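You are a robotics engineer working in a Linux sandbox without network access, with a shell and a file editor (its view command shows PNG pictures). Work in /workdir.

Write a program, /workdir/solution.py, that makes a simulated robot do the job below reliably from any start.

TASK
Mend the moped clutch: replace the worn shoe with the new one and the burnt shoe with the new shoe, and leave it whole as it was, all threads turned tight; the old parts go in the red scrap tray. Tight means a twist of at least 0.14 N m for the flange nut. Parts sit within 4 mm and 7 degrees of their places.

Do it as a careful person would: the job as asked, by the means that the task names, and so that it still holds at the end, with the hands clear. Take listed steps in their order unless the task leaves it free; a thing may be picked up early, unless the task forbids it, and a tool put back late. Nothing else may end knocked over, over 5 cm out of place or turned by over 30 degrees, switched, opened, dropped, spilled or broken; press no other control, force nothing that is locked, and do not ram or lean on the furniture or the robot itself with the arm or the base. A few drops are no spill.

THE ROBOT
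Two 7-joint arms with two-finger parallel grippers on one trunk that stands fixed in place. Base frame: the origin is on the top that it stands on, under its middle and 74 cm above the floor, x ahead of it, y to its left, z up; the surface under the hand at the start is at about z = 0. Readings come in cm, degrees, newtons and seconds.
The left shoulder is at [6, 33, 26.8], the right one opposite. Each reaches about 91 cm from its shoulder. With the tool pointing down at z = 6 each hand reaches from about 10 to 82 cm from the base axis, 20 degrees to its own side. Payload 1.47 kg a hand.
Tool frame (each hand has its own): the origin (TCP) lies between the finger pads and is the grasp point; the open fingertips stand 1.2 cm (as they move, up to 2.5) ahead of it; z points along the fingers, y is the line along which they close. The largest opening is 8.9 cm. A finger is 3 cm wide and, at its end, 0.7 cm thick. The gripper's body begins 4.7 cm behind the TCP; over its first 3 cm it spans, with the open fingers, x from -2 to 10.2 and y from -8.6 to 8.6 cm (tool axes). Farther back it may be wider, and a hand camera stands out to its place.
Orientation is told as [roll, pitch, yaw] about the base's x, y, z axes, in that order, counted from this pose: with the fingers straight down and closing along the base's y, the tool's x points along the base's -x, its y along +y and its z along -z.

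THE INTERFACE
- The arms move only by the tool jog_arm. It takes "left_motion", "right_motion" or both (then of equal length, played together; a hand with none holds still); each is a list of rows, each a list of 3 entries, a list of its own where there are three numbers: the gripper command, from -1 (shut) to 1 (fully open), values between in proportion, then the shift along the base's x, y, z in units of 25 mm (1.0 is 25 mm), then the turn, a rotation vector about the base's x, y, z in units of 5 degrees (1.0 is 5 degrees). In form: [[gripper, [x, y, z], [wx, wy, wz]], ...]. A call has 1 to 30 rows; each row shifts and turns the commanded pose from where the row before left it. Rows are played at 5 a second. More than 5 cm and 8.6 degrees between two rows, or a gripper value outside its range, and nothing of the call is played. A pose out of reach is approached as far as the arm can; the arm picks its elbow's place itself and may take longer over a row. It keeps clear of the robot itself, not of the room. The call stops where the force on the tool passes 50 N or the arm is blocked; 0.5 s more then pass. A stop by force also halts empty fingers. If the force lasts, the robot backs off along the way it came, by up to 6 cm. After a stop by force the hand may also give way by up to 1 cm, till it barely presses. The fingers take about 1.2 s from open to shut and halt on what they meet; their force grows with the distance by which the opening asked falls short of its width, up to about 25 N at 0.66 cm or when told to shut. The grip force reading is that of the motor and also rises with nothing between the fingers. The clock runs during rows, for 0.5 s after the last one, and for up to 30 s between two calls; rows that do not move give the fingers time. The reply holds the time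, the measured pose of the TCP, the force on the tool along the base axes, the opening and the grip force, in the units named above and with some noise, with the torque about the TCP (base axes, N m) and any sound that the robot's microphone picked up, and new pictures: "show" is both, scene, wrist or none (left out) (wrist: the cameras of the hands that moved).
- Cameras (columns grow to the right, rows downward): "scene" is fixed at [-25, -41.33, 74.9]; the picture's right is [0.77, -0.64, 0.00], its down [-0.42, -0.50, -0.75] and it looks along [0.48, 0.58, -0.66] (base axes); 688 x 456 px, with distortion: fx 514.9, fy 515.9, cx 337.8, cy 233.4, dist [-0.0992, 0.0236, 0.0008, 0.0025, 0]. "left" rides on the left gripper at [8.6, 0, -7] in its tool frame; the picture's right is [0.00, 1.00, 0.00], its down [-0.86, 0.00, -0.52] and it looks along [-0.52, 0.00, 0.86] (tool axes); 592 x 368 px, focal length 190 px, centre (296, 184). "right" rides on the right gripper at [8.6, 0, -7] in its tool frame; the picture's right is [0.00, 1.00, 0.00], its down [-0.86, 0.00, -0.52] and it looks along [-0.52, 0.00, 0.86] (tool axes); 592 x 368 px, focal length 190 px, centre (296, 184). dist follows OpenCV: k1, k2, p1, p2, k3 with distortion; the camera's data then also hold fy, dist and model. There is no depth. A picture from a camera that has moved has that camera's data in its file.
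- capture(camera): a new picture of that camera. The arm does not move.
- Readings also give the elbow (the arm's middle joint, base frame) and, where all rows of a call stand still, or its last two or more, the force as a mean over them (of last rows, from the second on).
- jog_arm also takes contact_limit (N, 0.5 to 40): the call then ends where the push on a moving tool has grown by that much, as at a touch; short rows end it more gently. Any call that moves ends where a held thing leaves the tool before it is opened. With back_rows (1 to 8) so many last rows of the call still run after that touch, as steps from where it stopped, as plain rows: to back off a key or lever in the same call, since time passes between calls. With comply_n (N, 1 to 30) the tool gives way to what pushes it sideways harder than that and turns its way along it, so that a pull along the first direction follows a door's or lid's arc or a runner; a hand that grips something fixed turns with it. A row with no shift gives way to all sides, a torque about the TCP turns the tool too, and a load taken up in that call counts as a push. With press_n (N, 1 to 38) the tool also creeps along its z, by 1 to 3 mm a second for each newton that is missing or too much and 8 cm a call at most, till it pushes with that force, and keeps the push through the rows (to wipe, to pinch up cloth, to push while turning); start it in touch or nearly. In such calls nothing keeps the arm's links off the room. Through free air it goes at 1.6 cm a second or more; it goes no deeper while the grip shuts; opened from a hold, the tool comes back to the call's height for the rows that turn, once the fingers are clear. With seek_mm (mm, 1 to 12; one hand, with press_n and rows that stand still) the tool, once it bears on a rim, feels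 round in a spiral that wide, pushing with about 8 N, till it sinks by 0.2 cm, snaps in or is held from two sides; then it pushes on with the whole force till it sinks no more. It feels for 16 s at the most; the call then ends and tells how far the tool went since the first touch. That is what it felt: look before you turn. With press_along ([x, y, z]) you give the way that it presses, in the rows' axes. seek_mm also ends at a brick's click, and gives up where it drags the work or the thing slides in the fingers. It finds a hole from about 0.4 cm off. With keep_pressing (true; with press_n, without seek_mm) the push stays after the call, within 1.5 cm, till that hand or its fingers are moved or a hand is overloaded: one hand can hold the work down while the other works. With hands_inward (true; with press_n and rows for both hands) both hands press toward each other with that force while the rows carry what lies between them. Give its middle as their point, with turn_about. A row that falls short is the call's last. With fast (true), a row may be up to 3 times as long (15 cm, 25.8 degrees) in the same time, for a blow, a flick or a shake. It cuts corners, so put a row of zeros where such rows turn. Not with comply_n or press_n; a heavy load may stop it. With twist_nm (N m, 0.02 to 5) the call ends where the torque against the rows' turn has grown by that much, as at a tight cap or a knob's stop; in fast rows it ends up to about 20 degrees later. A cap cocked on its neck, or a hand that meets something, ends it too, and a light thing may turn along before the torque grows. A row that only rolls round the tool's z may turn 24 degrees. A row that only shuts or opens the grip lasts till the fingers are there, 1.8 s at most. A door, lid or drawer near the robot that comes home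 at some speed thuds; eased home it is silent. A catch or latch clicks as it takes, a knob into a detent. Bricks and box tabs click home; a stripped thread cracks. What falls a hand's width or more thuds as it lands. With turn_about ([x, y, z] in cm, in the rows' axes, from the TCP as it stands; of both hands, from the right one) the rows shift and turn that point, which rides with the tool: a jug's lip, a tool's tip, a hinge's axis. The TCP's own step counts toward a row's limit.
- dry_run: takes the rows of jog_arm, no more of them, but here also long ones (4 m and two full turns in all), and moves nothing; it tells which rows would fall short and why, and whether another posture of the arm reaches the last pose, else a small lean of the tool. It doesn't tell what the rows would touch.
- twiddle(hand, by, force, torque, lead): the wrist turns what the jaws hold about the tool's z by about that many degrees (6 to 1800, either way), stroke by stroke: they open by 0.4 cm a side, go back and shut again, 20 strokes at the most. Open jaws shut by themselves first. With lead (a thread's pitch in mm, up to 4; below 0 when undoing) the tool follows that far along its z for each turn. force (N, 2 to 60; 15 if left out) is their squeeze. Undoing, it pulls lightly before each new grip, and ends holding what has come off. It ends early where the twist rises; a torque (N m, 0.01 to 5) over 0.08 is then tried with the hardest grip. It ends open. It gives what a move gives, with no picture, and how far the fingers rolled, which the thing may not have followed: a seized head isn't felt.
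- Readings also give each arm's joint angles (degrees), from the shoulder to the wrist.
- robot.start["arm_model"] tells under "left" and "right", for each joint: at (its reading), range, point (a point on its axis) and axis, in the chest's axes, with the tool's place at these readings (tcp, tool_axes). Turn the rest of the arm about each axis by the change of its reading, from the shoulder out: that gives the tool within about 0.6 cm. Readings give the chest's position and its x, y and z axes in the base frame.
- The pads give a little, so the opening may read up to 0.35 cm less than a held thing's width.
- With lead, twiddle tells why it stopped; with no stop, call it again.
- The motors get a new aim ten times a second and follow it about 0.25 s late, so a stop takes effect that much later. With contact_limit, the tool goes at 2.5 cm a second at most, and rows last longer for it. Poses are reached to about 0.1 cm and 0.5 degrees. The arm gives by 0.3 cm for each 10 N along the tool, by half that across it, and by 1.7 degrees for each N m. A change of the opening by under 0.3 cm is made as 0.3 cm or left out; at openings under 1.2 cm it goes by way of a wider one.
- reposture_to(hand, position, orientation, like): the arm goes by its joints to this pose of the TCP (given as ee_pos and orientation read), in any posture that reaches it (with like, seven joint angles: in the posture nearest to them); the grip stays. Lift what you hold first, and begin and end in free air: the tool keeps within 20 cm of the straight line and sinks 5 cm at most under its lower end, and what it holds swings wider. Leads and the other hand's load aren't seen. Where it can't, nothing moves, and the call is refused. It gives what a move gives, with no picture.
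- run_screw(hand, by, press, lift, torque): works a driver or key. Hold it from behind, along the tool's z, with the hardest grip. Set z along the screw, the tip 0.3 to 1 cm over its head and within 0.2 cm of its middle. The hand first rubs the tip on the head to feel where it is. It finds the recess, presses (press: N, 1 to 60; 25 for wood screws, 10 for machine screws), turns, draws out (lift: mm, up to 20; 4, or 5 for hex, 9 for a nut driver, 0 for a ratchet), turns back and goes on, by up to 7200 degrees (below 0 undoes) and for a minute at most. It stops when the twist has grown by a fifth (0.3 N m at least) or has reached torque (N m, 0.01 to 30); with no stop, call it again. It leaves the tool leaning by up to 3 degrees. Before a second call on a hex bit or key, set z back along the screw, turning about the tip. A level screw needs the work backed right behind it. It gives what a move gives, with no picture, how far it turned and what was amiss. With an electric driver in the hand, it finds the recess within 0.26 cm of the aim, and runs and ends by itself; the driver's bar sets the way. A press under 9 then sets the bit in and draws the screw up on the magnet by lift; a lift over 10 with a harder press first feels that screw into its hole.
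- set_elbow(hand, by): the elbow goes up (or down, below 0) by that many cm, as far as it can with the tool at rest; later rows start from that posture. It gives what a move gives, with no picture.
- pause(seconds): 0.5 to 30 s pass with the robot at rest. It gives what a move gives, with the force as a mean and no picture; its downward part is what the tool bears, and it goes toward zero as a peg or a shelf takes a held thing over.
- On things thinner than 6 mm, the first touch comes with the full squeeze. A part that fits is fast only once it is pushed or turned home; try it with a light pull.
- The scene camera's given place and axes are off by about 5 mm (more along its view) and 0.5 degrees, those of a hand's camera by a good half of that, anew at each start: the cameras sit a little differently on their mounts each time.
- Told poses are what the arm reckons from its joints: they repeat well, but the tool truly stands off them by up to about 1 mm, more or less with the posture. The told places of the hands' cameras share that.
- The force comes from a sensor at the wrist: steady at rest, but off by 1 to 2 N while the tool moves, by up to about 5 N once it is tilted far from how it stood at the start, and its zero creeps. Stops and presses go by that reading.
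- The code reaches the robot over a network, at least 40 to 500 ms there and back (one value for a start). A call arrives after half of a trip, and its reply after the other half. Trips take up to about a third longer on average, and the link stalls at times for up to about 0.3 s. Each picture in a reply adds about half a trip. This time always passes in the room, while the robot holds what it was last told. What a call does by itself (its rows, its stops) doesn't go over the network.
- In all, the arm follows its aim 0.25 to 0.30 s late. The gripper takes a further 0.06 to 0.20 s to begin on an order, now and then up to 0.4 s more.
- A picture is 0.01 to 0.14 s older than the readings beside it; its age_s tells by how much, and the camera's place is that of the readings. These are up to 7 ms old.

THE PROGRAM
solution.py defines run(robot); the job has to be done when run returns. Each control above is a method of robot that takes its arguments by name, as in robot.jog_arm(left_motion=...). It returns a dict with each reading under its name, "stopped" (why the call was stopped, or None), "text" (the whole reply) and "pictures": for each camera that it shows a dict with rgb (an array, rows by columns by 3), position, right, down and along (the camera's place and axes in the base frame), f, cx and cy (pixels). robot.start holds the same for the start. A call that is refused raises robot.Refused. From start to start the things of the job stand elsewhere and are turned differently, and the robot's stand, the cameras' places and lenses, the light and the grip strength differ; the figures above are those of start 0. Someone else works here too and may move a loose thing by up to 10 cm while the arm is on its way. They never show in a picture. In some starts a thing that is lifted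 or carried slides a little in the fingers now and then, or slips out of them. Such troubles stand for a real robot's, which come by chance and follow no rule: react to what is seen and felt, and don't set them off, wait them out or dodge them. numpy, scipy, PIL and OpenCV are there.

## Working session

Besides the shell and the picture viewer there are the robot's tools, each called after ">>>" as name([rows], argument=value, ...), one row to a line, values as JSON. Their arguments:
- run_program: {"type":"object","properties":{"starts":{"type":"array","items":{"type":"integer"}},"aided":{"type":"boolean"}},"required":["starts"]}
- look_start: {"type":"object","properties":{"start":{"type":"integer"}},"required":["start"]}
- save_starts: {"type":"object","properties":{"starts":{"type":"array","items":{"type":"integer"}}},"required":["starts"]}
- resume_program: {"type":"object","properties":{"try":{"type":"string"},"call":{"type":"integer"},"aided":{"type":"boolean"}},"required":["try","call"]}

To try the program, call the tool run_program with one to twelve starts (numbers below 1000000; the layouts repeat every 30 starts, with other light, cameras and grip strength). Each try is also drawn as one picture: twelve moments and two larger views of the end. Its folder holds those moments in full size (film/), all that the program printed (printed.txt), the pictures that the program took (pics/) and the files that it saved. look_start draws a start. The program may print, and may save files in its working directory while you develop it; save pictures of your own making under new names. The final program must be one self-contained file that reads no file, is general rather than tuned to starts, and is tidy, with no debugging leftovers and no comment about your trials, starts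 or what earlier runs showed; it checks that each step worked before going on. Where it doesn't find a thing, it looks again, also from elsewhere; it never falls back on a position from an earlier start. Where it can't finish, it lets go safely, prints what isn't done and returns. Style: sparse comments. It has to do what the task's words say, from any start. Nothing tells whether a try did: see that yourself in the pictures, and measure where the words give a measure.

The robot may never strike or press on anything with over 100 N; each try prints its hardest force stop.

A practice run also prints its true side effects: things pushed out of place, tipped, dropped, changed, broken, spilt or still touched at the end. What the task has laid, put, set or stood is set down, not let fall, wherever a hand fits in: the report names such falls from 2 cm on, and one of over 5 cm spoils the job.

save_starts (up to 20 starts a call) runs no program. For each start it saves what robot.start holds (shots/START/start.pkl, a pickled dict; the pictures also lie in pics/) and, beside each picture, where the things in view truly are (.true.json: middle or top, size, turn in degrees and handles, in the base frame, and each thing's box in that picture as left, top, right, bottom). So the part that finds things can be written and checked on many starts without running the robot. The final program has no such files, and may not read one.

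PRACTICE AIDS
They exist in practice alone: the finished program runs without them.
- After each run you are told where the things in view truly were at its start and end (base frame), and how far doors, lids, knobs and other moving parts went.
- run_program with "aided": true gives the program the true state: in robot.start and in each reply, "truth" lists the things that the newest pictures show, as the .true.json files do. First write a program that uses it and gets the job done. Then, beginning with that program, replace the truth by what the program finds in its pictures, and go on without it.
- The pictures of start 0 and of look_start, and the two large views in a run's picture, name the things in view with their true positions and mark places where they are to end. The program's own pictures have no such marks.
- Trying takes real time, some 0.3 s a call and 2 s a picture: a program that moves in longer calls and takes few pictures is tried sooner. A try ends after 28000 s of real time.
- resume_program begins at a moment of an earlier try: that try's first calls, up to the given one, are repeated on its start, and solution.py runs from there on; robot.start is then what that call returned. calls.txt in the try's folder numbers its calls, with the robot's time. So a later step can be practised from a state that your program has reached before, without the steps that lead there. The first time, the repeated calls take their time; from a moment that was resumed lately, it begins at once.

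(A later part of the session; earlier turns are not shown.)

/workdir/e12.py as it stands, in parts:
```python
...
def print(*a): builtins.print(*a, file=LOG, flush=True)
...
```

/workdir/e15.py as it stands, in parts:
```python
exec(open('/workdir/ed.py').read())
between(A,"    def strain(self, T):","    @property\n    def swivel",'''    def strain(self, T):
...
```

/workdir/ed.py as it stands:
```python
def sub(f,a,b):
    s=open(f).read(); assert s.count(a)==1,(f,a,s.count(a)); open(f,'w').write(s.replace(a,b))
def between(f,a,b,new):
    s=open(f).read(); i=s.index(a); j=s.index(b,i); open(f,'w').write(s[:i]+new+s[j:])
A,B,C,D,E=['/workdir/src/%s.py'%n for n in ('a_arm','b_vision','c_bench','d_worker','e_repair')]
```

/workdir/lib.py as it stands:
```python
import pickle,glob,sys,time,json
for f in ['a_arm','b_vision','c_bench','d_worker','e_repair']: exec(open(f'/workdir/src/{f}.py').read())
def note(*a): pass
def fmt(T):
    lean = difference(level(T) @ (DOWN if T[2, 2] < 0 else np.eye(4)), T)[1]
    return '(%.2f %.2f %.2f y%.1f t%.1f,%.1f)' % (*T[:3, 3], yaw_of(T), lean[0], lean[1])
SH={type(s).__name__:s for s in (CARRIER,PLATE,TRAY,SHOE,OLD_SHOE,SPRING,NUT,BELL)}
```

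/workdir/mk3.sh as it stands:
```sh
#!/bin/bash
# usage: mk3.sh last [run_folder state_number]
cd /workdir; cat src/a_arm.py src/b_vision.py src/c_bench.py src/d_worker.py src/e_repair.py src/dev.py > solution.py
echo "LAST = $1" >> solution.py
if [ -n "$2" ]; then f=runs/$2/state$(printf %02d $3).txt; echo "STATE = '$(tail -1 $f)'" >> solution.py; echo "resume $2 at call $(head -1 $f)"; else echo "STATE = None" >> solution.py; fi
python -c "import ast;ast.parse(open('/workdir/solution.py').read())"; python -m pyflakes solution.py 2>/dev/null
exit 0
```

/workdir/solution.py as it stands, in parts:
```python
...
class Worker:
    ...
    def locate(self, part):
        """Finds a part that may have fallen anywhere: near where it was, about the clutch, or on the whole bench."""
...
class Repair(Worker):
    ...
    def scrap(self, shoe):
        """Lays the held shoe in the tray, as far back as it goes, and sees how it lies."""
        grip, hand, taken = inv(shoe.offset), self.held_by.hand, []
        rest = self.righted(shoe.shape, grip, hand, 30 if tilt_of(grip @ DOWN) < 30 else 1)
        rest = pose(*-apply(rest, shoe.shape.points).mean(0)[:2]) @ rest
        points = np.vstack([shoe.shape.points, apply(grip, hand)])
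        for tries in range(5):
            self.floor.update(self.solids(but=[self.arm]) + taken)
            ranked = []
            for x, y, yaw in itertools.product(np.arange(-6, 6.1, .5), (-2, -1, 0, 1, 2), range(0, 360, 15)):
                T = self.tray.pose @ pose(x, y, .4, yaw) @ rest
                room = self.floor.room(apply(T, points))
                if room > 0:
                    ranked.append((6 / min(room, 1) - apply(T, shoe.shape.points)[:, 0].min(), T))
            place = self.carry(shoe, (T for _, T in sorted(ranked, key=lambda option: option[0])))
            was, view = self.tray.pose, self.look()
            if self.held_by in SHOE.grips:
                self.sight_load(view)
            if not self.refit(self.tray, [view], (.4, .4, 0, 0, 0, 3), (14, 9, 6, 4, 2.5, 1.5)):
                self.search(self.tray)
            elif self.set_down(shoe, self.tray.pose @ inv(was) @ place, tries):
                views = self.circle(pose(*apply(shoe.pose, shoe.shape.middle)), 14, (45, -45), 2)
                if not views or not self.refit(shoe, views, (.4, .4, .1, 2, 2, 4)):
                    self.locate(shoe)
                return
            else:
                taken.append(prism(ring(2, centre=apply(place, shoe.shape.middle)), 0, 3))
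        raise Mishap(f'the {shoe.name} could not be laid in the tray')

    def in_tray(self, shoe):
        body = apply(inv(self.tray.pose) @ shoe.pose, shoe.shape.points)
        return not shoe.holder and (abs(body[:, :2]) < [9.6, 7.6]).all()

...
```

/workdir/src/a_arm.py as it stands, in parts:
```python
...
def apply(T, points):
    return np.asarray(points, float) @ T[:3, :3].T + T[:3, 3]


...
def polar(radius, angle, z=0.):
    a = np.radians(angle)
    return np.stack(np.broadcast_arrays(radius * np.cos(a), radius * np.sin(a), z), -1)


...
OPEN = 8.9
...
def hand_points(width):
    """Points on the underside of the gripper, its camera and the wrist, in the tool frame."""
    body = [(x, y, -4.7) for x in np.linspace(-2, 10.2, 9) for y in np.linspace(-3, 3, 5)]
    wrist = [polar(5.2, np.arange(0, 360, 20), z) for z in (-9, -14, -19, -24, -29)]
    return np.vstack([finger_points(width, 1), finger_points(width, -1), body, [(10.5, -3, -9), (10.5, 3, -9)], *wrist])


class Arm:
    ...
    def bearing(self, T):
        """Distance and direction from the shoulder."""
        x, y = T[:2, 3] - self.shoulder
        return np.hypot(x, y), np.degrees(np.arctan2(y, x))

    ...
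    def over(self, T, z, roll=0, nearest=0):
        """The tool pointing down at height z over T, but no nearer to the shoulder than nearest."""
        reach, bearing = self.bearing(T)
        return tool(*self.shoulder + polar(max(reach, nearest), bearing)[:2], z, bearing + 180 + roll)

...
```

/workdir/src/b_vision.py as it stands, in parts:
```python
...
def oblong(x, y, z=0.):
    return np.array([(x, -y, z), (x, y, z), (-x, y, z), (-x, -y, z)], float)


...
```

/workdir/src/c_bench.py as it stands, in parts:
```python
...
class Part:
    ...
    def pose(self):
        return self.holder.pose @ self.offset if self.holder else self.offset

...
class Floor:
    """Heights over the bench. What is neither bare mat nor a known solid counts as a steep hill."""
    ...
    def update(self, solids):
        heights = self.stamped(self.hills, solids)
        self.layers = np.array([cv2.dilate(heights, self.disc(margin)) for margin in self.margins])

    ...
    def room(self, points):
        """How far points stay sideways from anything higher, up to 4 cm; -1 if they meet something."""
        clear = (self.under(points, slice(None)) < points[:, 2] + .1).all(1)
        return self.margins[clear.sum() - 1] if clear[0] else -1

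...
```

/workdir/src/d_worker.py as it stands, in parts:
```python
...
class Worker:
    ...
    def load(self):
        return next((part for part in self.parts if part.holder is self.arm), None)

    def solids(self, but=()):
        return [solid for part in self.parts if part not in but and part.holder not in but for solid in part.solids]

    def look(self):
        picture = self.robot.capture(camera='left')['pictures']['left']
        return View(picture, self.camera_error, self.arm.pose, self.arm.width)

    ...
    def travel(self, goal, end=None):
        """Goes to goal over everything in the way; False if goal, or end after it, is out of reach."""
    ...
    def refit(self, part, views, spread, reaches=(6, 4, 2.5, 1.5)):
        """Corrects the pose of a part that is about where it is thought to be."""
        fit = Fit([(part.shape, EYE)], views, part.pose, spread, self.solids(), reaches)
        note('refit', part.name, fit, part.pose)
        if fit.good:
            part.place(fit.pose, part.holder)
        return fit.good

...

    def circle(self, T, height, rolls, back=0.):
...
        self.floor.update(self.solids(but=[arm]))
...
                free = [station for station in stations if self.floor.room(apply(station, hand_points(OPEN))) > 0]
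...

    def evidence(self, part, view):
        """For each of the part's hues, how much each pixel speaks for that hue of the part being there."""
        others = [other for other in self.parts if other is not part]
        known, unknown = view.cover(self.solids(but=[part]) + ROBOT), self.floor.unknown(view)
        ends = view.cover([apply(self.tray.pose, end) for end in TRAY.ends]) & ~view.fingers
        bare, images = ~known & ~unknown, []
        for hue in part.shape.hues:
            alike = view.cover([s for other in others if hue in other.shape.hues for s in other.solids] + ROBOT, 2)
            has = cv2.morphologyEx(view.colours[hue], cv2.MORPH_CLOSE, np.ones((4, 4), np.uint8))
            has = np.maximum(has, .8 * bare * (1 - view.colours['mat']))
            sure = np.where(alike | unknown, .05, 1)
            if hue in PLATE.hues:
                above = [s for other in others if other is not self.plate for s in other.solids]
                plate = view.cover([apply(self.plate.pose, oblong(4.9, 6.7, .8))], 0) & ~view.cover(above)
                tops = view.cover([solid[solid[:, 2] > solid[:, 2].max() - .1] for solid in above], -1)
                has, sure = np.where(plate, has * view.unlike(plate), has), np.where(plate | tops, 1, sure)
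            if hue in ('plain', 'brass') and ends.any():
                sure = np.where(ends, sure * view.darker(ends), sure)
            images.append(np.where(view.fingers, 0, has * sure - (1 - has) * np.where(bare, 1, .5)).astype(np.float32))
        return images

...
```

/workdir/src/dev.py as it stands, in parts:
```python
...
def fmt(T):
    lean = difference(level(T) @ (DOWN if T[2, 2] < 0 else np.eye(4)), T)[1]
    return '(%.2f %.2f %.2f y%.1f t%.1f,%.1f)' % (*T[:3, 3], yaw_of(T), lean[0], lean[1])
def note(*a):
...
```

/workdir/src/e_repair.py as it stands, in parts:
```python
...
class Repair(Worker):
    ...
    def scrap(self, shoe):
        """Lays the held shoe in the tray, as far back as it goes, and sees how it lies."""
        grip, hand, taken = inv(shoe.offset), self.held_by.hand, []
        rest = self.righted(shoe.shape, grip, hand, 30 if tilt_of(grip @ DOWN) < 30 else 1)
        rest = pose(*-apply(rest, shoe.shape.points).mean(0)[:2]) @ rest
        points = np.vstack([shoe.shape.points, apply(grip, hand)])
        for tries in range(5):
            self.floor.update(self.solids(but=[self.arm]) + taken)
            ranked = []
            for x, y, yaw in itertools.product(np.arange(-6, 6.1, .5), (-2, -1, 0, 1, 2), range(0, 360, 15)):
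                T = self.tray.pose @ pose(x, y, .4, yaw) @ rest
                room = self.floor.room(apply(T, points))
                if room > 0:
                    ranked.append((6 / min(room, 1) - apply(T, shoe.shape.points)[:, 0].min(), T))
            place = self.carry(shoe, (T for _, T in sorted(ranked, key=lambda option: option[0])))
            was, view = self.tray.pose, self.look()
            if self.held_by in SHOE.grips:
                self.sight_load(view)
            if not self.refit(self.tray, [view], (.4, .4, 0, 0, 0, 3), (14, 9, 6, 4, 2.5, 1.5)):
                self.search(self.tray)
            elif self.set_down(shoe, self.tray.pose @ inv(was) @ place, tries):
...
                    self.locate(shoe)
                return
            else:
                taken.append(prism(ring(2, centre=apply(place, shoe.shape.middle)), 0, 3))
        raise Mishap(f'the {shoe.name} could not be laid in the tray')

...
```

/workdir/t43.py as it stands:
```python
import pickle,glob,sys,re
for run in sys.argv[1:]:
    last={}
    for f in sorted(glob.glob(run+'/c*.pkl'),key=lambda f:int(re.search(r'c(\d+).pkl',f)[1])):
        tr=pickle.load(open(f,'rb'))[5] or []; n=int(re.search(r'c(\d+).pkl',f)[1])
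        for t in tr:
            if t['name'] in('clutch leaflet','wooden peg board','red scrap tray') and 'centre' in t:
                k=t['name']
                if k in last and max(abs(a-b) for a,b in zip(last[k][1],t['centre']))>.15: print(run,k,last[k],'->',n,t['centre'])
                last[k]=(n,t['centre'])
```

View /workdir/v/a.png

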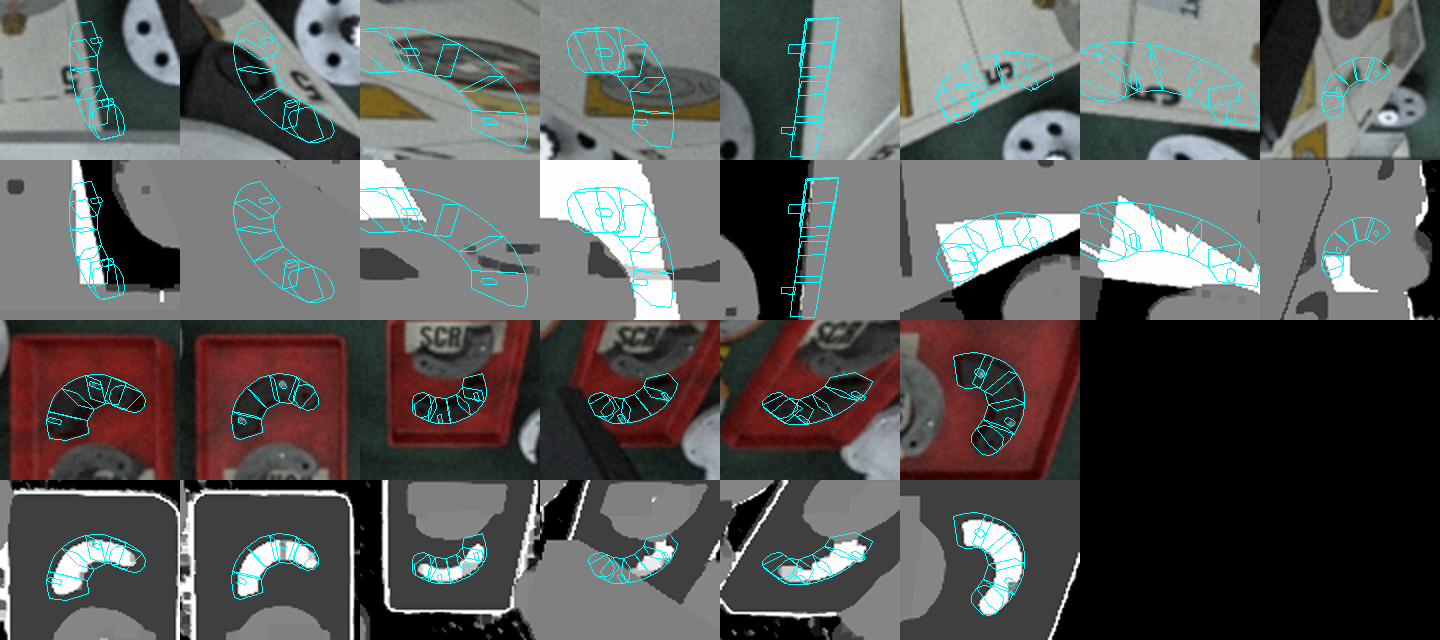

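```bash
cd /workdir; python - <<'EOF'
exec(open('/workdir/ed.py').read())
s=open(D).read()
if 'nearer to the shoulder."""' not in s:
    between(D,"    def circle(self","    def evidence(self",'''    def circle(self, T, height, rolls, back=0.):
        """Pictures of a place from several sides; if too few can be had, also from nearer to the shoulder."""
        arm, views = self.arm, []
        self.floor.update(self.solids(but=[arm]))
        for centre in (T, pose(*polar(-7, arm.bearing(T)[1])) @ T):
            if len(views) < len(rolls) / 2:
                stations = [arm.over(centre, height, roll, 23) @ pose(x=back) for roll in rolls]
                free = [station for station in stations if self.floor.room(apply(station, hand_points(OPEN))) > 0]
                views += [self.look() for station in free if self.travel(station)]
        return views

''')
    sub(E,"""                views = self.circle(pose(*apply(shoe.pose, shoe.shape.middle)), 14, (45, -45), 2)
                if not views or not self.refit(shoe, views, (.4, .4, .1, 2, 2, 4)):
""","""                views = [self.look()] + self.circle(pose(*apply(shoe.pose, shoe.shape.middle)), 14, (45, -45), 2)
                if not self.refit(shoe, views, (.4, .4, .1, 2, 2, 4)):
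""")
EOF
diff -r old/src_v10 src; cat > t48.py <<'EOF'
exec(open('/workdir/lib.py').read())
import zlib,base64,re
ims=[]
for d in ['057_start327','052_start2','052_start9','052_start18']:
    st=pickle.loads(zlib.decompress(base64.b64decode(open(f'runs/{d}/state09.txt').read().split('\n')[1])))
    h=st['hills'].astype(np.float32); im=cv2.resize(cv2.applyColorMap(np.clip(h*9+(h>0)*50,0,255).astype(np.uint8),cv2.COLORMAP_BONE),None,fx=3,fy=3,interpolation=cv2.INTER_NEAREST)
    for f in sorted(glob.glob(f'runs/{d}/c0*.pkl')):
        t=[t for t in pickle.load(open(f,'rb'))[5] or [] if t['name']=='clutch leaflet']
        if t: break
    t=t[0]; print(d,{k:v for k,v in t.items() if k in('centre','size','yaw')})
    c=apply(pose(*t['centre'][:2],0,t['yaw']),oblong(t['size'][0]/2,t['size'][1]/2))
    cv2.polylines(im,[(((c[:,:2]-Floor.corner[:2])/.5+.5)*3)[:,::-1].astype(np.int32)],True,(0,0,255),1)
    ims.append(im[240:600,180:600])
cv2.imwrite('v/a.png',np.vstack([np.hstack(ims[:2]),np.hstack(ims[2:])]))
EOF
python t48.py
```

```text
diff -r old/src_v10/d_worker.py src/d_worker.py
162,166c162,170
<         """Pictures of a place from several sides."""
<         self.floor.update(self.solids(but=[self.arm]))
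<         stations = [self.arm.over(T, height, roll, 23) @ pose(x=back) for roll in rolls]
<         free = [station for station in stations if self.floor.room(apply(station, hand_points(OPEN))) > 0]
<         return [self.look() for station in free if self.travel(station)]
---
>         """Pictures of a place from several sides; if too few can be had, also from nearer to the shoulder."""
>         arm, views = self.arm, []
>         self.floor.update(self.solids(but=[arm]))
>         for centre in (T, pose(*polar(-7, arm.bearing(T)[1])) @ T):
>             if len(views) < len(rolls) / 2:
>                 stations = [arm.over(centre, height, roll, 23) @ pose(x=back) for roll in rolls]
>                 free = [station for station in stations if self.floor.room(apply(station, hand_points(OPEN))) > 0]
>                 views += [self.look() for station in free if self.travel(station)]
>         return views
diff -r old/src_v10/e_repair.py src/e_repair.py
175,176c175,176
<                 views = self.circle(pose(*apply(shoe.pose, shoe.shape.middle)), 14, (45, -45), 2)
<                 if not views or not self.refit(shoe, views, (.4, .4, .1, 2, 2, 4)):
---
>                 views = [self.look()] + self.circle(pose(*apply(shoe.pose, shoe.shape.middle)), 14, (45, -45), 2)
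>                 if not self.refit(shoe, views, (.4, .4, .1, 2, 2, 4)):
057_start327 {'centre': [43.6, 2.9, 13.3], 'size': [42.0, 19.3, 26.5], 'yaw': -86.0}
052_start2 {'centre': [51.1, 3.1, 13.3], 'size': [42.0, 19.3, 26.5], 'yaw': -93.0}
052_start9 {'centre': [56.1, -0.6, 13.3], 'size': [42.0, 19.3, 26.5], 'yaw': -94.0}
052_start18 {'centre': [50.4, 7.5, 13.3], 'size': [42.0, 19.3, 26.5], 'yaw': -93.0}
```

View /workdir/v/a.png

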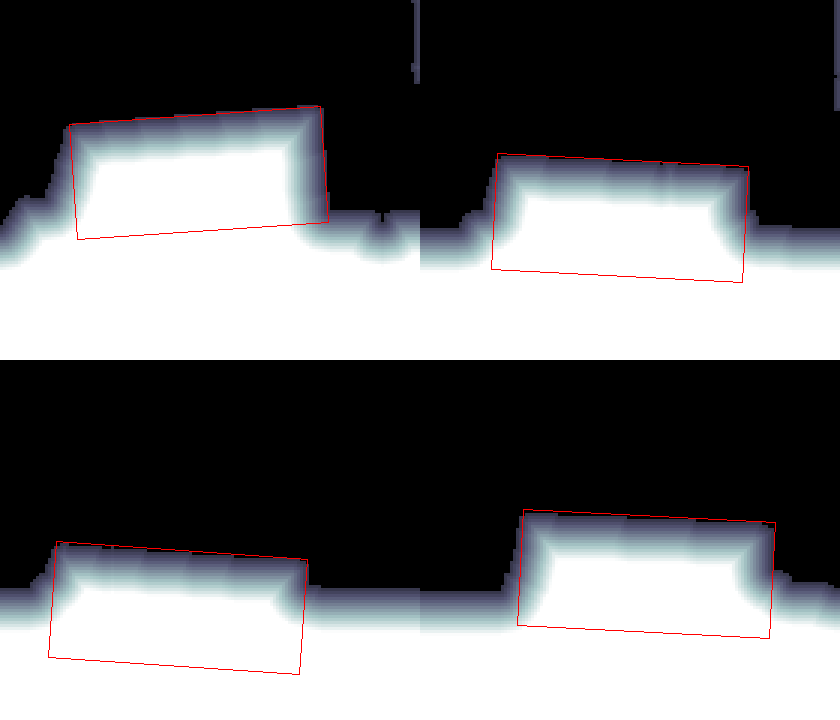

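```bash
cd /workdir; ./mk3.sh 10; cat >> solution.py <<'EOF'
_scrap = Repair.scrap
def scrap(self, shoe):
    _scrap(self, shoe); note('FORCED', shoe.name, fmt(shoe.pose)); self.locate(shoe); note('RESULT', shoe.name, fmt(shoe.pose), self.in_tray(shoe))
Repair.scrap = scrap
EOF
python -c "import ast;ast.parse(open('/workdir/solution.py').read())"
```

```text
(no output)
```

>>> run_program(starts=[327,300,303,322,315,325], aided=true)

```text
start 327: the program ran to its end; ended at 842 s after 386 calls; force stops 0; side effects: none; picture: runs/058_start327/film.png
truly, at the start (base frame, cm): new shoe middle [25.2, -1.8, 1.4], turned 154.0 degrees; blue shoe spring middle [14.7, 5.7, 5.9], turned 175.0 degrees; clutch bell middle [14.5, 3.0, 6.1], turned -90.0 degrees; flange nut middle [14.5, 3.0, 9.3], turned -90.0 degrees; worn shoe middle [16.4, 2.8, 4.9], turned -90.0 degrees; burnt shoe middle [12.6, 3.2, 4.9], turned 90.0 degrees; red scrap tray top [15.5, -16.5, 0.4], turned -90.0 degrees; clutch leaflet middle [43.6, 2.9, 13.3], turned -86.0 degrees; red plug cap middle [26.4, 43.8, 3.4], turned -90.0 degrees; long head nut middle [21.0, 40.6, 2.1], turned -90.0 degrees; red scrap tray middle [15.5, -16.5, 1.3], turned -90.0 degrees
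truly, at the end (base frame, cm): new shoe middle [12.5, 3.2, 4.9], turned 90.0 degrees; new shoe middle [16.5, 2.8, 4.9], turned -90.0 degrees; blue shoe spring middle [26.0, 8.1, 0.5], turned 115.0 degrees; blue shoe spring middle [34.0, -26.0, 0.5], turned 175.0 degrees; clutch bell middle [38.0, 34.0, 2.5], turned -89.0 degrees; flange nut middle [21.9, 16.0, 0.7], turned -30.0 degrees; worn shoe middle [20.3, -16.8, 1.8], turned 135.0 degrees; burnt shoe middle [13.3, -15.8, 1.8], turned 135.0 degrees; red scrap tray top [15.5, -16.5, 0.4], turned -90.0 degrees; red scrap tray middle [15.5, -16.5, 1.3], turned -90.0 degrees; clutch leaflet middle [43.6, 2.9, 13.3], turned -86.0 degrees; hollow dowel middle [10.6, 40.6, 1.6], turned -90.0 degrees
END

start 300: the program ran to its end; ended at 734 s after 352 calls; force stops 0; side effects: none; picture: runs/058_start300/film.png
truly, at the start (base frame, cm): new shoe middle [13.9, 17.9, 1.4], turned -110.0 degrees; new shoe middle [26.7, 22.9, 1.4], turned -31.0 degrees; blue shoe spring middle [14.3, 0.3, 5.9], turned 175.0 degrees; clutch bell middle [14.5, 3.0, 6.1], turned -90.0 degrees; flange nut middle [14.5, 3.0, 9.3], turned -90.0 degrees; worn shoe middle [16.4, 2.8, 4.9], turned -90.0 degrees; burnt shoe middle [12.6, 3.2, 4.9], turned 90.0 degrees; red scrap tray top [15.5, -16.5, 0.4], turned -90.0 degrees; clutch leaflet middle [46.2, 2.8, 13.3], turned -91.0 degrees; red plug cap middle [26.4, 43.8, 3.4], turned -90.0 degrees; long head nut middle [21.0, 40.6, 2.1], turned -90.0 degrees
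truly, at the end (base frame, cm): new shoe middle [12.6, 3.1, 4.9], turned 91.0 degrees; new shoe middle [16.4, 2.8, 4.9], turned -90.0 degrees; blue shoe spring middle [28.1, 1.9, 0.5], turned 116.0 degrees; blue shoe spring middle [30.0, 10.0, 0.5], turned 85.0 degrees; clutch bell middle [38.0, 34.0, 2.5], turned -90.0 degrees; flange nut middle [24.0, 14.0, 0.7], turned -59.0 degrees; worn shoe middle [19.8, -16.9, 1.8], turned 135.0 degrees; burnt shoe middle [13.8, -16.6, 1.8], turned 137.0 degrees; red scrap tray top [15.5, -16.5, 0.4], turned -90.0 degrees; red scrap tray middle [15.5, -16.5, 1.3], turned -90.0 degrees; clutch leaflet middle [46.2, 2.8, 13.3], turned -91.0 degrees; thick washer middle [15.8, 40.6, 2.1], turned -90.0 degrees; hollow dowel middle [10.6, 40.6, 1.6], turned -90.0 degrees; long head nut middle [21.0, 40.6, 2.1], turned -90.0 degrees
END

start 303: the program ran to its end; ended at 1522 s after 856 calls; force stops 0; side effects: none; picture: runs/058_start303/film.png
truly, at the start (base frame, cm): new shoe middle [15.5, 18.9, 1.4], turned 130.0 degrees; new shoe middle [28.3, 6.7, 1.4], turned -69.0 degrees; blue shoe spring middle [14.3, 0.3, 5.9], turned 175.0 degrees; clutch bell middle [14.5, 3.0, 6.1], turned -90.0 degrees; flange nut middle [14.5, 3.0, 9.3], turned -90.0 degrees; worn shoe middle [16.4, 2.8, 4.9], turned -90.0 degrees; burnt shoe middle [12.6, 3.2, 4.9], turned 90.0 degrees; red scrap tray top [15.5, -16.5, 0.4], turned -90.0 degrees; clutch leaflet middle [47.4, 5.4, 13.3], turned -89.0 degrees; red plug cap middle [26.4, 43.8, 3.4], turned -90.0 degrees; long head nut middle [21.0, 40.6, 2.1], turned -90.0 degrees; long head nut middle [21.0, 45.0, 2.1], turned -90.0 degrees; red scrap tray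 middle [15.5, -16.5, 1.3], turned -90.0 degrees; thick washer middle [15.8, 40.6, 2.1], turned -90.0 degrees; new spark plug middle [26.4, 51.6, 4.7], turned -90.0 degrees; long head nut middle [21.0, 49.4, 2.1], turned -90.0 degrees
truly, at the end (base frame, cm): new shoe middle [16.4, 2.9, 4.9], turned -90.0 degrees; new shoe middle [12.5, 3.2, 4.9], turned 90.0 degrees; blue shoe spring middle [30.1, -6.1, 0.5], turned 115.0 degrees; blue shoe spring middle [34.1, -20.1, 0.5], turned 145.0 degrees; clutch bell middle [30.1, 29.9, 2.5], turned -90.0 degrees; flange nut middle [26.1, 18.0, 0.7], turned -150.0 degrees; worn shoe middle [19.8, -16.9, 1.8], turned 135.0 degrees; burnt shoe middle [15.4, -18.8, 1.8], turned 149.0 degrees; red scrap tray top [15.5, -16.5, 0.4], turned -90.0 degrees; red scrap tray middle [15.5, -16.5, 1.3], turned -90.0 degrees; clutch leaflet middle [49.3, 4.6, 13.3], turned -93.0 degrees; thick washer middle [15.8, 40.6, 2.1], turned -90.0 degrees; hollow dowel middle [10.6, 40.6, 1.6], turned -90.0 degrees; long head nut middle [21.0, 40.6, 2.1], turned -90.0 degrees
END

start 322: the program ran to its end; ended at 754 s after 358 calls; force stops 0; side effects: none; picture: runs/058_start322/film.png
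truly, at the start (base frame, cm): new shoe middle [2.8, 16.5, 1.4], turned 171.0 degrees; new shoe middle [24.3, 18.4, 1.4], turned 25.0 degrees; clutch bell middle [14.5, 3.0, 6.1], turned -90.0 degrees; flange nut middle [14.5, 3.0, 9.3], turned -90.0 degrees; worn shoe middle [16.4, 2.8, 4.9], turned -90.0 degrees; burnt shoe middle [12.6, 3.2, 4.9], turned 90.0 degrees; red scrap tray top [15.5, -16.5, 0.4], turned -90.0 degrees; clutch leaflet middle [44.7, -6.2, 13.3], turned -82.0 degrees; red scrap tray middle [15.5, -16.5, 1.3], turned -90.0 degrees; red plug cap middle [26.4, 43.8, 3.4], turned -90.0 degrees; long head nut middle [21.0, 40.6, 2.1], turned -90.0 degrees; long head nut middle [21.0, 45.0, 2.1], turned -90.0 degrees; new spark plug middle [26.4, 51.6, 4.7], turned -90.0 degrees; thick washer middle [15.8, 40.6, 2.1], turned -90.0 degrees; long head nut middle [21.0, 49.4, 2.1], turned -90.0 degrees; thick washer middle [15.8, 45.0, 2.1], turned -90.0 degrees
truly, at the end (base frame, cm): new shoe middle [12.6, 3.1, 4.9], turned 91.0 degrees; new shoe middle [16.5, 2.8, 4.9], turned -91.0 degrees; blue shoe spring middle [25.9, 8.1, 0.5], turned 115.0 degrees; blue shoe spring middle [30.2, -27.9, 0.5], turned 25.0 degrees; clutch bell middle [37.8, 26.0, 2.5], turned -90.0 degrees; flange nut middle [27.9, -2.0, 0.7], turned 120.0 degrees; worn shoe middle [19.9, -15.8, 1.8], turned 135.0 degrees; burnt shoe middle [13.3, -16.7, 1.8], turned 137.0 degrees; red scrap tray top [15.5, -16.5, 0.4], turned -90.0 degrees; red scrap tray middle [15.5, -16.5, 1.3], turned -90.0 degrees; clutch leaflet middle [44.7, -6.2, 13.3], turned -82.0 degrees; thick washer middle [15.8, 40.6, 2.1], turned -90.0 degrees; hollow dowel middle [10.6, 40.6, 1.6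], turned -90.0 degrees; long head nut middle [21.0, 40.6, 2.1], turned -90.0 degrees
END

start 315: the program ran to its end; ended at 661 s after 302 calls; force stops 0; side effects: none; picture: runs/058_start315/film.png
truly, at the start (base frame, cm): new shoe middle [32.9, -1.0, 1.4], turned 104.0 degrees; new shoe middle [19.5, 13.4, 1.4], turned 48.0 degrees; blue shoe spring middle [19.3, -4.7, 5.9], turned 175.0 degrees; clutch bell middle [19.5, -2.0, 6.1], turned -90.0 degrees; flange nut middle [19.5, -2.0, 9.3], turned -90.0 degrees; worn shoe middle [21.4, -2.2, 4.9], turned -90.0 degrees; burnt shoe middle [17.6, -1.8, 4.9], turned 90.0 degrees; clutch leaflet middle [52.2, -12.9, 13.3], turned -89.0 degrees; red scrap tray middle [20.5, -21.5, 1.3], turned -90.0 degrees; long head nut middle [26.0, 35.6, 2.1], turned -90.0 degrees; red plug cap middle [31.4, 38.8, 3.4], turned -90.0 degrees; thick washer middle [20.8, 35.6, 2.1], turned -90.0 degrees; long head nut middle [26.0, 40.0, 2.1], turned -90.0 degrees
truly, at the end (base frame, cm): new shoe middle [17.6, -1.9, 4.9], turned 91.0 degrees; new shoe middle [21.5, -2.1, 4.9], turned -90.0 degrees; blue shoe spring middle [36.0, -13.9, 0.5], turned 85.0 degrees; blue shoe spring middle [42.0, 14.0, 0.5], turned 55.0 degrees; clutch bell middle [31.9, 22.1, 2.5], turned -90.0 degrees; flange nut middle [29.9, 10.0, 0.7], turned -149.0 degrees; worn shoe middle [24.8, -22.4, 1.8], turned 89.0 degrees; burnt shoe middle [18.9, -21.2, 1.8], turned 90.0 degrees; red scrap tray top [20.5, -21.5, 0.4], turned -90.0 degrees; red scrap tray middle [20.5, -21.5, 1.3], turned -90.0 degrees; clutch leaflet middle [52.2, -12.9, 13.3], turned -89.0 degrees; thick washer middle [20.8, 35.6, 2.1],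 turned -90.0 degrees; hollow dowel middle [15.6, 35.6, 1.6], turned -90.0 degrees; long head nut middle [26.0, 35.6, 2.1], turned -90.0 degrees
END

start 325: the program ran to its end; ended at 812 s after 374 calls; force stops 0; side effects: none; picture: runs/058_start325/film.png
truly, at the start (base frame, cm): new shoe middle [17.9, 19.1, 1.4], turned -27.0 degrees; new shoe middle [32.2, 18.0, 1.4], turned 102.0 degrees; blue shoe spring middle [29.3, -9.7, 5.9], turned 175.0 degrees; clutch bell middle [29.5, -7.0, 6.1], turned -90.0 degrees; flange nut middle [29.5, -7.0, 9.3], turned -90.0 degrees; worn shoe middle [31.4, -7.2, 4.9], turned -90.0 degrees; burnt shoe middle [27.6, -6.8, 4.9], turned 90.0 degrees; red scrap tray top [30.5, -26.5, 0.4], turned -90.0 degrees; red scrap tray middle [30.5, -26.5, 1.3], turned -90.0 degrees; clutch leaflet middle [56.8, -0.1, 13.3], turned -91.0 degrees
truly, at the end (base frame, cm): new shoe middle [27.5, -6.8, 4.9], turned 89.0 degrees; new shoe middle [31.4, -7.1, 4.9], turned -89.0 degrees; blue shoe spring middle [26.0, 6.0, 0.5], turned 175.0 degrees; blue shoe spring middle [18.1, 1.9, 0.5], turned 115.0 degrees; clutch bell middle [14.0, -10.2, 2.5], turned -90.0 degrees; flange nut middle [35.9, 5.9, 0.7], turned -90.0 degrees; worn shoe middle [34.8, -27.3, 1.8], turned 90.0 degrees; burnt shoe middle [28.8, -26.4, 1.8], turned 90.0 degrees; red scrap tray top [30.5, -26.5, 0.4], turned -90.0 degrees; red scrap tray middle [30.5, -26.5, 1.3], turned -90.0 degrees; clutch leaflet middle [56.8, -0.1, 13.3], turned -91.0 degrees; thick washer middle [30.8, 30.6, 2.1], turned -90.0 degrees; hollow dowel middle [25.6, 30.6, 1.6], turned -90.0 degrees; long head nut middle [36.0, 30.6, 2.1], turned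 -90.0 degrees
END
```

```bash
cd /workdir; for s in 327 300 303 322 315 325; do echo == $s; grep "FORCED\|RESULT\|found\|DROPPED\|MISHAP\|refit burnt shoe BAD\|refit worn shoe BAD\|missed\|dragged" runs/058_start$s/log.txt | sed 's/  */ /g' | cut -c1-140 | head -34; done; python t43.py runs/058_start303
```

```text
== 327
[130 394] FORCED worn shoe (21.84 -15.58 0.49 y134.7 t0.3,-1.2)
[143 413] found worn shoe 1.11 [ 20.25 -16.74 1.85] yaw 135 tilt 1 TRUE ([20.3, -16.8, 1.8], 135.0, 0)
[165 444] found worn shoe 1.08 [ 20.25 -16.76 1.84] yaw 134 tilt 1 TRUE ([20.3, -16.8, 1.8], 135.0, 0)
[165 444] RESULT worn shoe (21.81 -15.59 0.46 y134.4 t0.2,-0.5) True
[187 500] missed new shoe 4.05 2.21
[194 508] missed new shoe 4.05 2.27
[209 528] found new shoe 1.16 [24.67 21.84 1.4 ] yaw 38 tilt 0 TRUE ([24.7, 21.7, 1.4], 38.0, 0)
[288 687] FORCED burnt shoe (14.80 -14.55 0.43 y135.1 t-0.6,0.1)
[304 700] found burnt shoe 0.72 [ 13.19 -15.58 1.8 ] yaw 129 tilt 2 TRUE ([13.3, -15.8, 1.8], 135.0, 0)
[331 734] found burnt shoe 0.57 [ 13.26 -15.72 1.83] yaw 135 tilt 0 TRUE ([13.3, -15.8, 1.8], 135.0, 0)
[331 734] RESULT burnt shoe (14.80 -14.55 0.44 y134.9 t0.0,-0.2) True
== 300
[142 406] FORCED worn shoe (21.31 -15.68 0.42 y134.8 t0.3,-0.9)
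[157 427] found worn shoe 1.06 [ 19.77 -16.86 1.77] yaw 135 tilt 0 TRUE ([19.8, -16.9, 1.8], 135.0, 0)
[178 456] found worn shoe 1.07 [ 19.77 -16.84 1.8 ] yaw 135 tilt 0 TRUE ([19.8, -16.9, 1.8], 135.0, 0)
[178 456] RESULT worn shoe (21.31 -15.67 0.41 y134.8 t0.3,-0.1) True
[262 597] FORCED burnt shoe (15.31 -15.40 0.37 y137.2 t-0.2,-0.1)
[284 619] found burnt shoe 0.58 [ 13.87 -16.63 1.78] yaw 137 tilt 0 TRUE ([13.8, -16.6, 1.8], 137.0, 0)
[308 648] found burnt shoe 0.67 [ 13.83 -16.62 1.79] yaw 137 tilt 0 TRUE ([13.8, -16.6, 1.8], 137.0, 0)
[308 648] RESULT burnt shoe (15.32 -15.40 0.38 y137.1 t-0.2,0.2) True
== 303
[142 399] FORCED worn shoe (21.23 -15.68 0.47 y134.8 t0.1,-0.5)
[157 419] found worn shoe 1.02 [ 19.73 -16.81 1.89] yaw 135 tilt 0 TRUE ([19.8, -16.9, 1.8], 135.0, 0)
[177 447] found worn shoe 1.07 [ 19.7 -16.81 1.82] yaw 135 tilt 1 TRUE ([19.8, -16.9, 1.8], 135.0, 0)
[177 447] RESULT worn shoe (21.25 -15.64 0.44 y134.7 t0.3,-0.5) True
[203 506] DROPPED new shoe (26.73 -17.49 4.46 y-138.2 t-0.1,-0.1) 0.0
[217 527] found new shoe 1.16 [ 26.61 -24.28 1.4 ] yaw -112 tilt 0 TRUE ([26.5, -24.3, 1.4], -112.0, 0)
[226 553] dragged new shoe [ 3.03 -1.75 0. ] True (26.87 -24.97 4.33 y60.0 t0.0,0.0) (29.84 -26.71 4.32 y60.0 t-0.1,0.2) None
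[240 574] found new shoe 1.15 [ 29.5 -25.97 1.4 ] yaw -113 tilt 0 TRUE ([29.4, -26.0, 1.4], -113.0, 0)
[335 717] FORCED burnt shoe (8.10 -16.13 0.39 y-74.9 t0.6,-0.6)
[356 736] found burnt shoe 0.01 [14.23 3. 5.05] yaw 138 tilt 151 TRUE ([10.0, -15.8, 1.8], -75.0, 0)
[371 758] found burnt shoe 0.02 [14.18 2.11 4.89] yaw 169 tilt 147 TRUE ([10.0, -15.8, 1.8], -75.0, 0)
[397 799] found burnt shoe 0.4 [42.77 25.96 6.17] yaw -97 tilt 93 TRUE ([10.0, -15.8, 1.8], -75.0, 0)
[424 850] found burnt shoe 0.11 [45.25 25.33 4.62] yaw 88 tilt 87 TRUE ([10.0, -15.8, 1.8], -75.0, 0)
[424 850] RESULT burnt shoe (46.39 26.66 3.01 y87.5 t82.4,33.1) False
[445 892] missed burnt shoe 0.66 0.04
[463 918] found burnt shoe 0.12 [45.33 47.65 4. ] yaw -85 tilt 91 TRUE ([10.0, -15.8, 1.8], -75.0, 0)
[488 954] found burnt shoe 0.08 [44.2 50.14 5.92] yaw -150 tilt 43 TRUE ([10.0, -15.8, 1.8], -75.0, 0)
[504 987] found burnt shoe 0.01 [14.19 2.93 5.07] yaw 135 tilt 151 TRUE ([10.0, -15.8, 1.8], -75.0, 0)
[516 1010] found burnt shoe 0.01 [14.29 2.04 4.77] yaw 170 tilt 144 TRUE ([10.0, -15.8, 1.8], -75.0, 0)
[542 1050] found burnt shoe 0.26 [ 10.02 -15.84 1.76] yaw -75 tilt 1 TRUE ([10.0, -15.8, 1.8], -75.0, 0)
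[565 1083] found burnt shoe 0.68 [ 9.49 -16.32 1.4 ] yaw -79 tilt 0 TRUE ([10.0, -15.8, 1.8], -75.0, 0)
[570 1096] refit burnt shoe BAD n44 0.52 d[ 0.05 0.25 -0.01] r[0. 0. 1.5]
[593 1119] found burnt shoe 0.01 [14.33 2.14 4.64] yaw 164 tilt 140 TRUE ([10.0, -15.8, 1.8], -75.0, 0)
[609 1144] found burnt shoe -0.0 [14.25 2.16 4.61] yaw 164 tilt 143 TRUE ([10.0, -15.8, 1.8], -75.0, 0)
[636 1190] found burnt shoe 0.25 [ 9.88 -16.76 0.81] yaw -120 tilt 177 TRUE ([10.0, -15.8, 1.8], -75.0, 0)
[663 1226] found burnt shoe 0.63 [ 9.59 -16.57 1.6 ] yaw -118 tilt 157 TRUE ([10.0, -15.8, 1.8], -75.0, 0)
[685 1275] refit burnt shoe BAD n111 0.43 d[ 0.05 -0.01 0. ] r[4. 1.9 1.5]
[707 1296] found burnt shoe 0.59 [ 15.26 -18.72 1.85] yaw 149 tilt 1 TRUE ([15.4, -18.8, 1.8], 149.0, 0)
[741 1339] found burnt shoe 0.46 [ 15.26 -18.74 1.81] yaw 149 tilt 0 TRUE ([15.4, -18.8, 1.8], 149.0, 0)
[741 1339] FORCED burnt shoe (16.46 -17.23 0.40 y149.1 t-0.1,0.2)
[763 1365] found burnt shoe 0.59 [ 15.26 -18.73 1.84] yaw 149 tilt 0 TRUE ([15.4, -18.8, 1.8], 149.0, 0)
[798 1409] found burnt shoe 0.51 [ 15.26 -18.73 1.83] yaw 149 tilt 0 TRUE ([15.4, -18.8, 1.8], 149.0, 0)
[798 1409] RESULT burnt shoe (16.46 -17.22 0.42 y149.1 t-0.1,0.3) True
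[806 1434] DROPPED new shoe (19.25 9.48 3.69 y-36.2 t0.2,-0.4) 0.0
== 322
[142 411] FORCED worn shoe (21.60 -14.59 0.42 y134.4 t0.0,-1.7)
[157 432] found worn shoe 1.12 [ 20. -15.78 1.74] yaw 135 tilt 0 TRUE ([19.9, -15.8, 1.8], 135.0, 0)
[174 456] found worn shoe 1.06 [ 20.01 -15.76 1.79] yaw 134 tilt 1 TRUE ([19.9, -15.8, 1.8], 135.0, 0)
[174 456] RESULT worn shoe (21.57 -14.60 0.41 y134.4 t0.1,-0.5) True
[261 608] FORCED burnt shoe (14.84 -15.46 0.37 y136.5 t-0.6,0.3)
[283 630] found burnt shoe 0.58 [ 13.37 -16.68 1.74] yaw 137 tilt 0 TRUE ([13.3, -16.7, 1.8], 137.0, 0)
[312 662] found burnt shoe 0.67 [ 13.35 -16.65 1.81] yaw 136 tilt 0 TRUE ([13.3, -16.7, 1.8], 137.0, 0)
[312 662] RESULT burnt shoe (14.86 -15.44 0.42 y136.4 t-0.1,-0.4) True
== 315
[134 386] FORCED worn shoe (26.79 -22.75 0.43 y89.0 t0.2,-0.8)
[147 403] found worn shoe 1.16 [ 24.87 -22.4 1.68] yaw 88 tilt 2 TRUE ([24.8, -22.4, 1.8], 89.0, 0)
[165 427] found worn shoe 0.93 [ 25.27 -22.34 1.9 ] yaw 87 tilt 2 TRUE ([24.8, -22.4, 1.8], 89.0, 0)
[165 427] RESULT worn shoe (27.15 -22.73 0.50 y87.3 t-2.0,0.5) True
[231 554] FORCED burnt shoe (20.88 -21.52 0.43 y90.4 t-0.7,-0.8)
[247 570] found burnt shoe 0.74 [ 18.94 -21.24 1.76] yaw 90 tilt 0 TRUE ([18.9, -21.2, 1.8], 90.0, 0)
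[261 587] found burnt shoe 0.69 [ 18.94 -21.25 1.79] yaw 90 tilt 0 TRUE ([18.9, -21.2, 1.8], 90.0, 0)
[261 587] RESULT burnt shoe (20.86 -21.50 0.40 y90.0 t0.0,-0.4) True
== 325
[137 409] FORCED worn shoe (36.60 -27.45 0.46 y89.9 t0.1,-0.7)
[170 445] found worn shoe 1.12 [ 34.96 -26.88 2.29] yaw 83 tilt 9 TRUE ([34.8, -27.3, 1.8], 90.0, 0)
[191 475] found worn shoe 1.1 [ 35.19 -27.02 2.07] yaw 90 tilt 3 TRUE ([34.8, -27.3, 1.8], 90.0, 0)
[191 475] RESULT worn shoe (37.09 -27.33 0.67 y90.5 t-2.6,0.5) True
[287 652] FORCED burnt shoe (30.67 -26.49 0.41 y90.4 t-0.2,-0.2)
[304 678] found burnt shoe 0.76 [ 28.73 -26.28 1.79] yaw 91 tilt 1 TRUE ([28.8, -26.4, 1.8], 90.0, 0)
[322 704] found burnt shoe 0.67 [ 28.76 -26.25 1.83] yaw 90 tilt 0 TRUE ([28.8, -26.4, 1.8], 90.0, 0)
[322 704] RESULT burnt shoe (30.67 -26.49 0.43 y90.5 t-0.0,0.2) True
runs/058_start303 clutch leaflet (397, [47.4, 5.4, 13.3]) -> 400 [48.5, 5.0, 13.3]
runs/058_start303 clutch leaflet (424, [48.6, 5.0, 13.3]) -> 451 [49.3, 4.6, 13.3]
```

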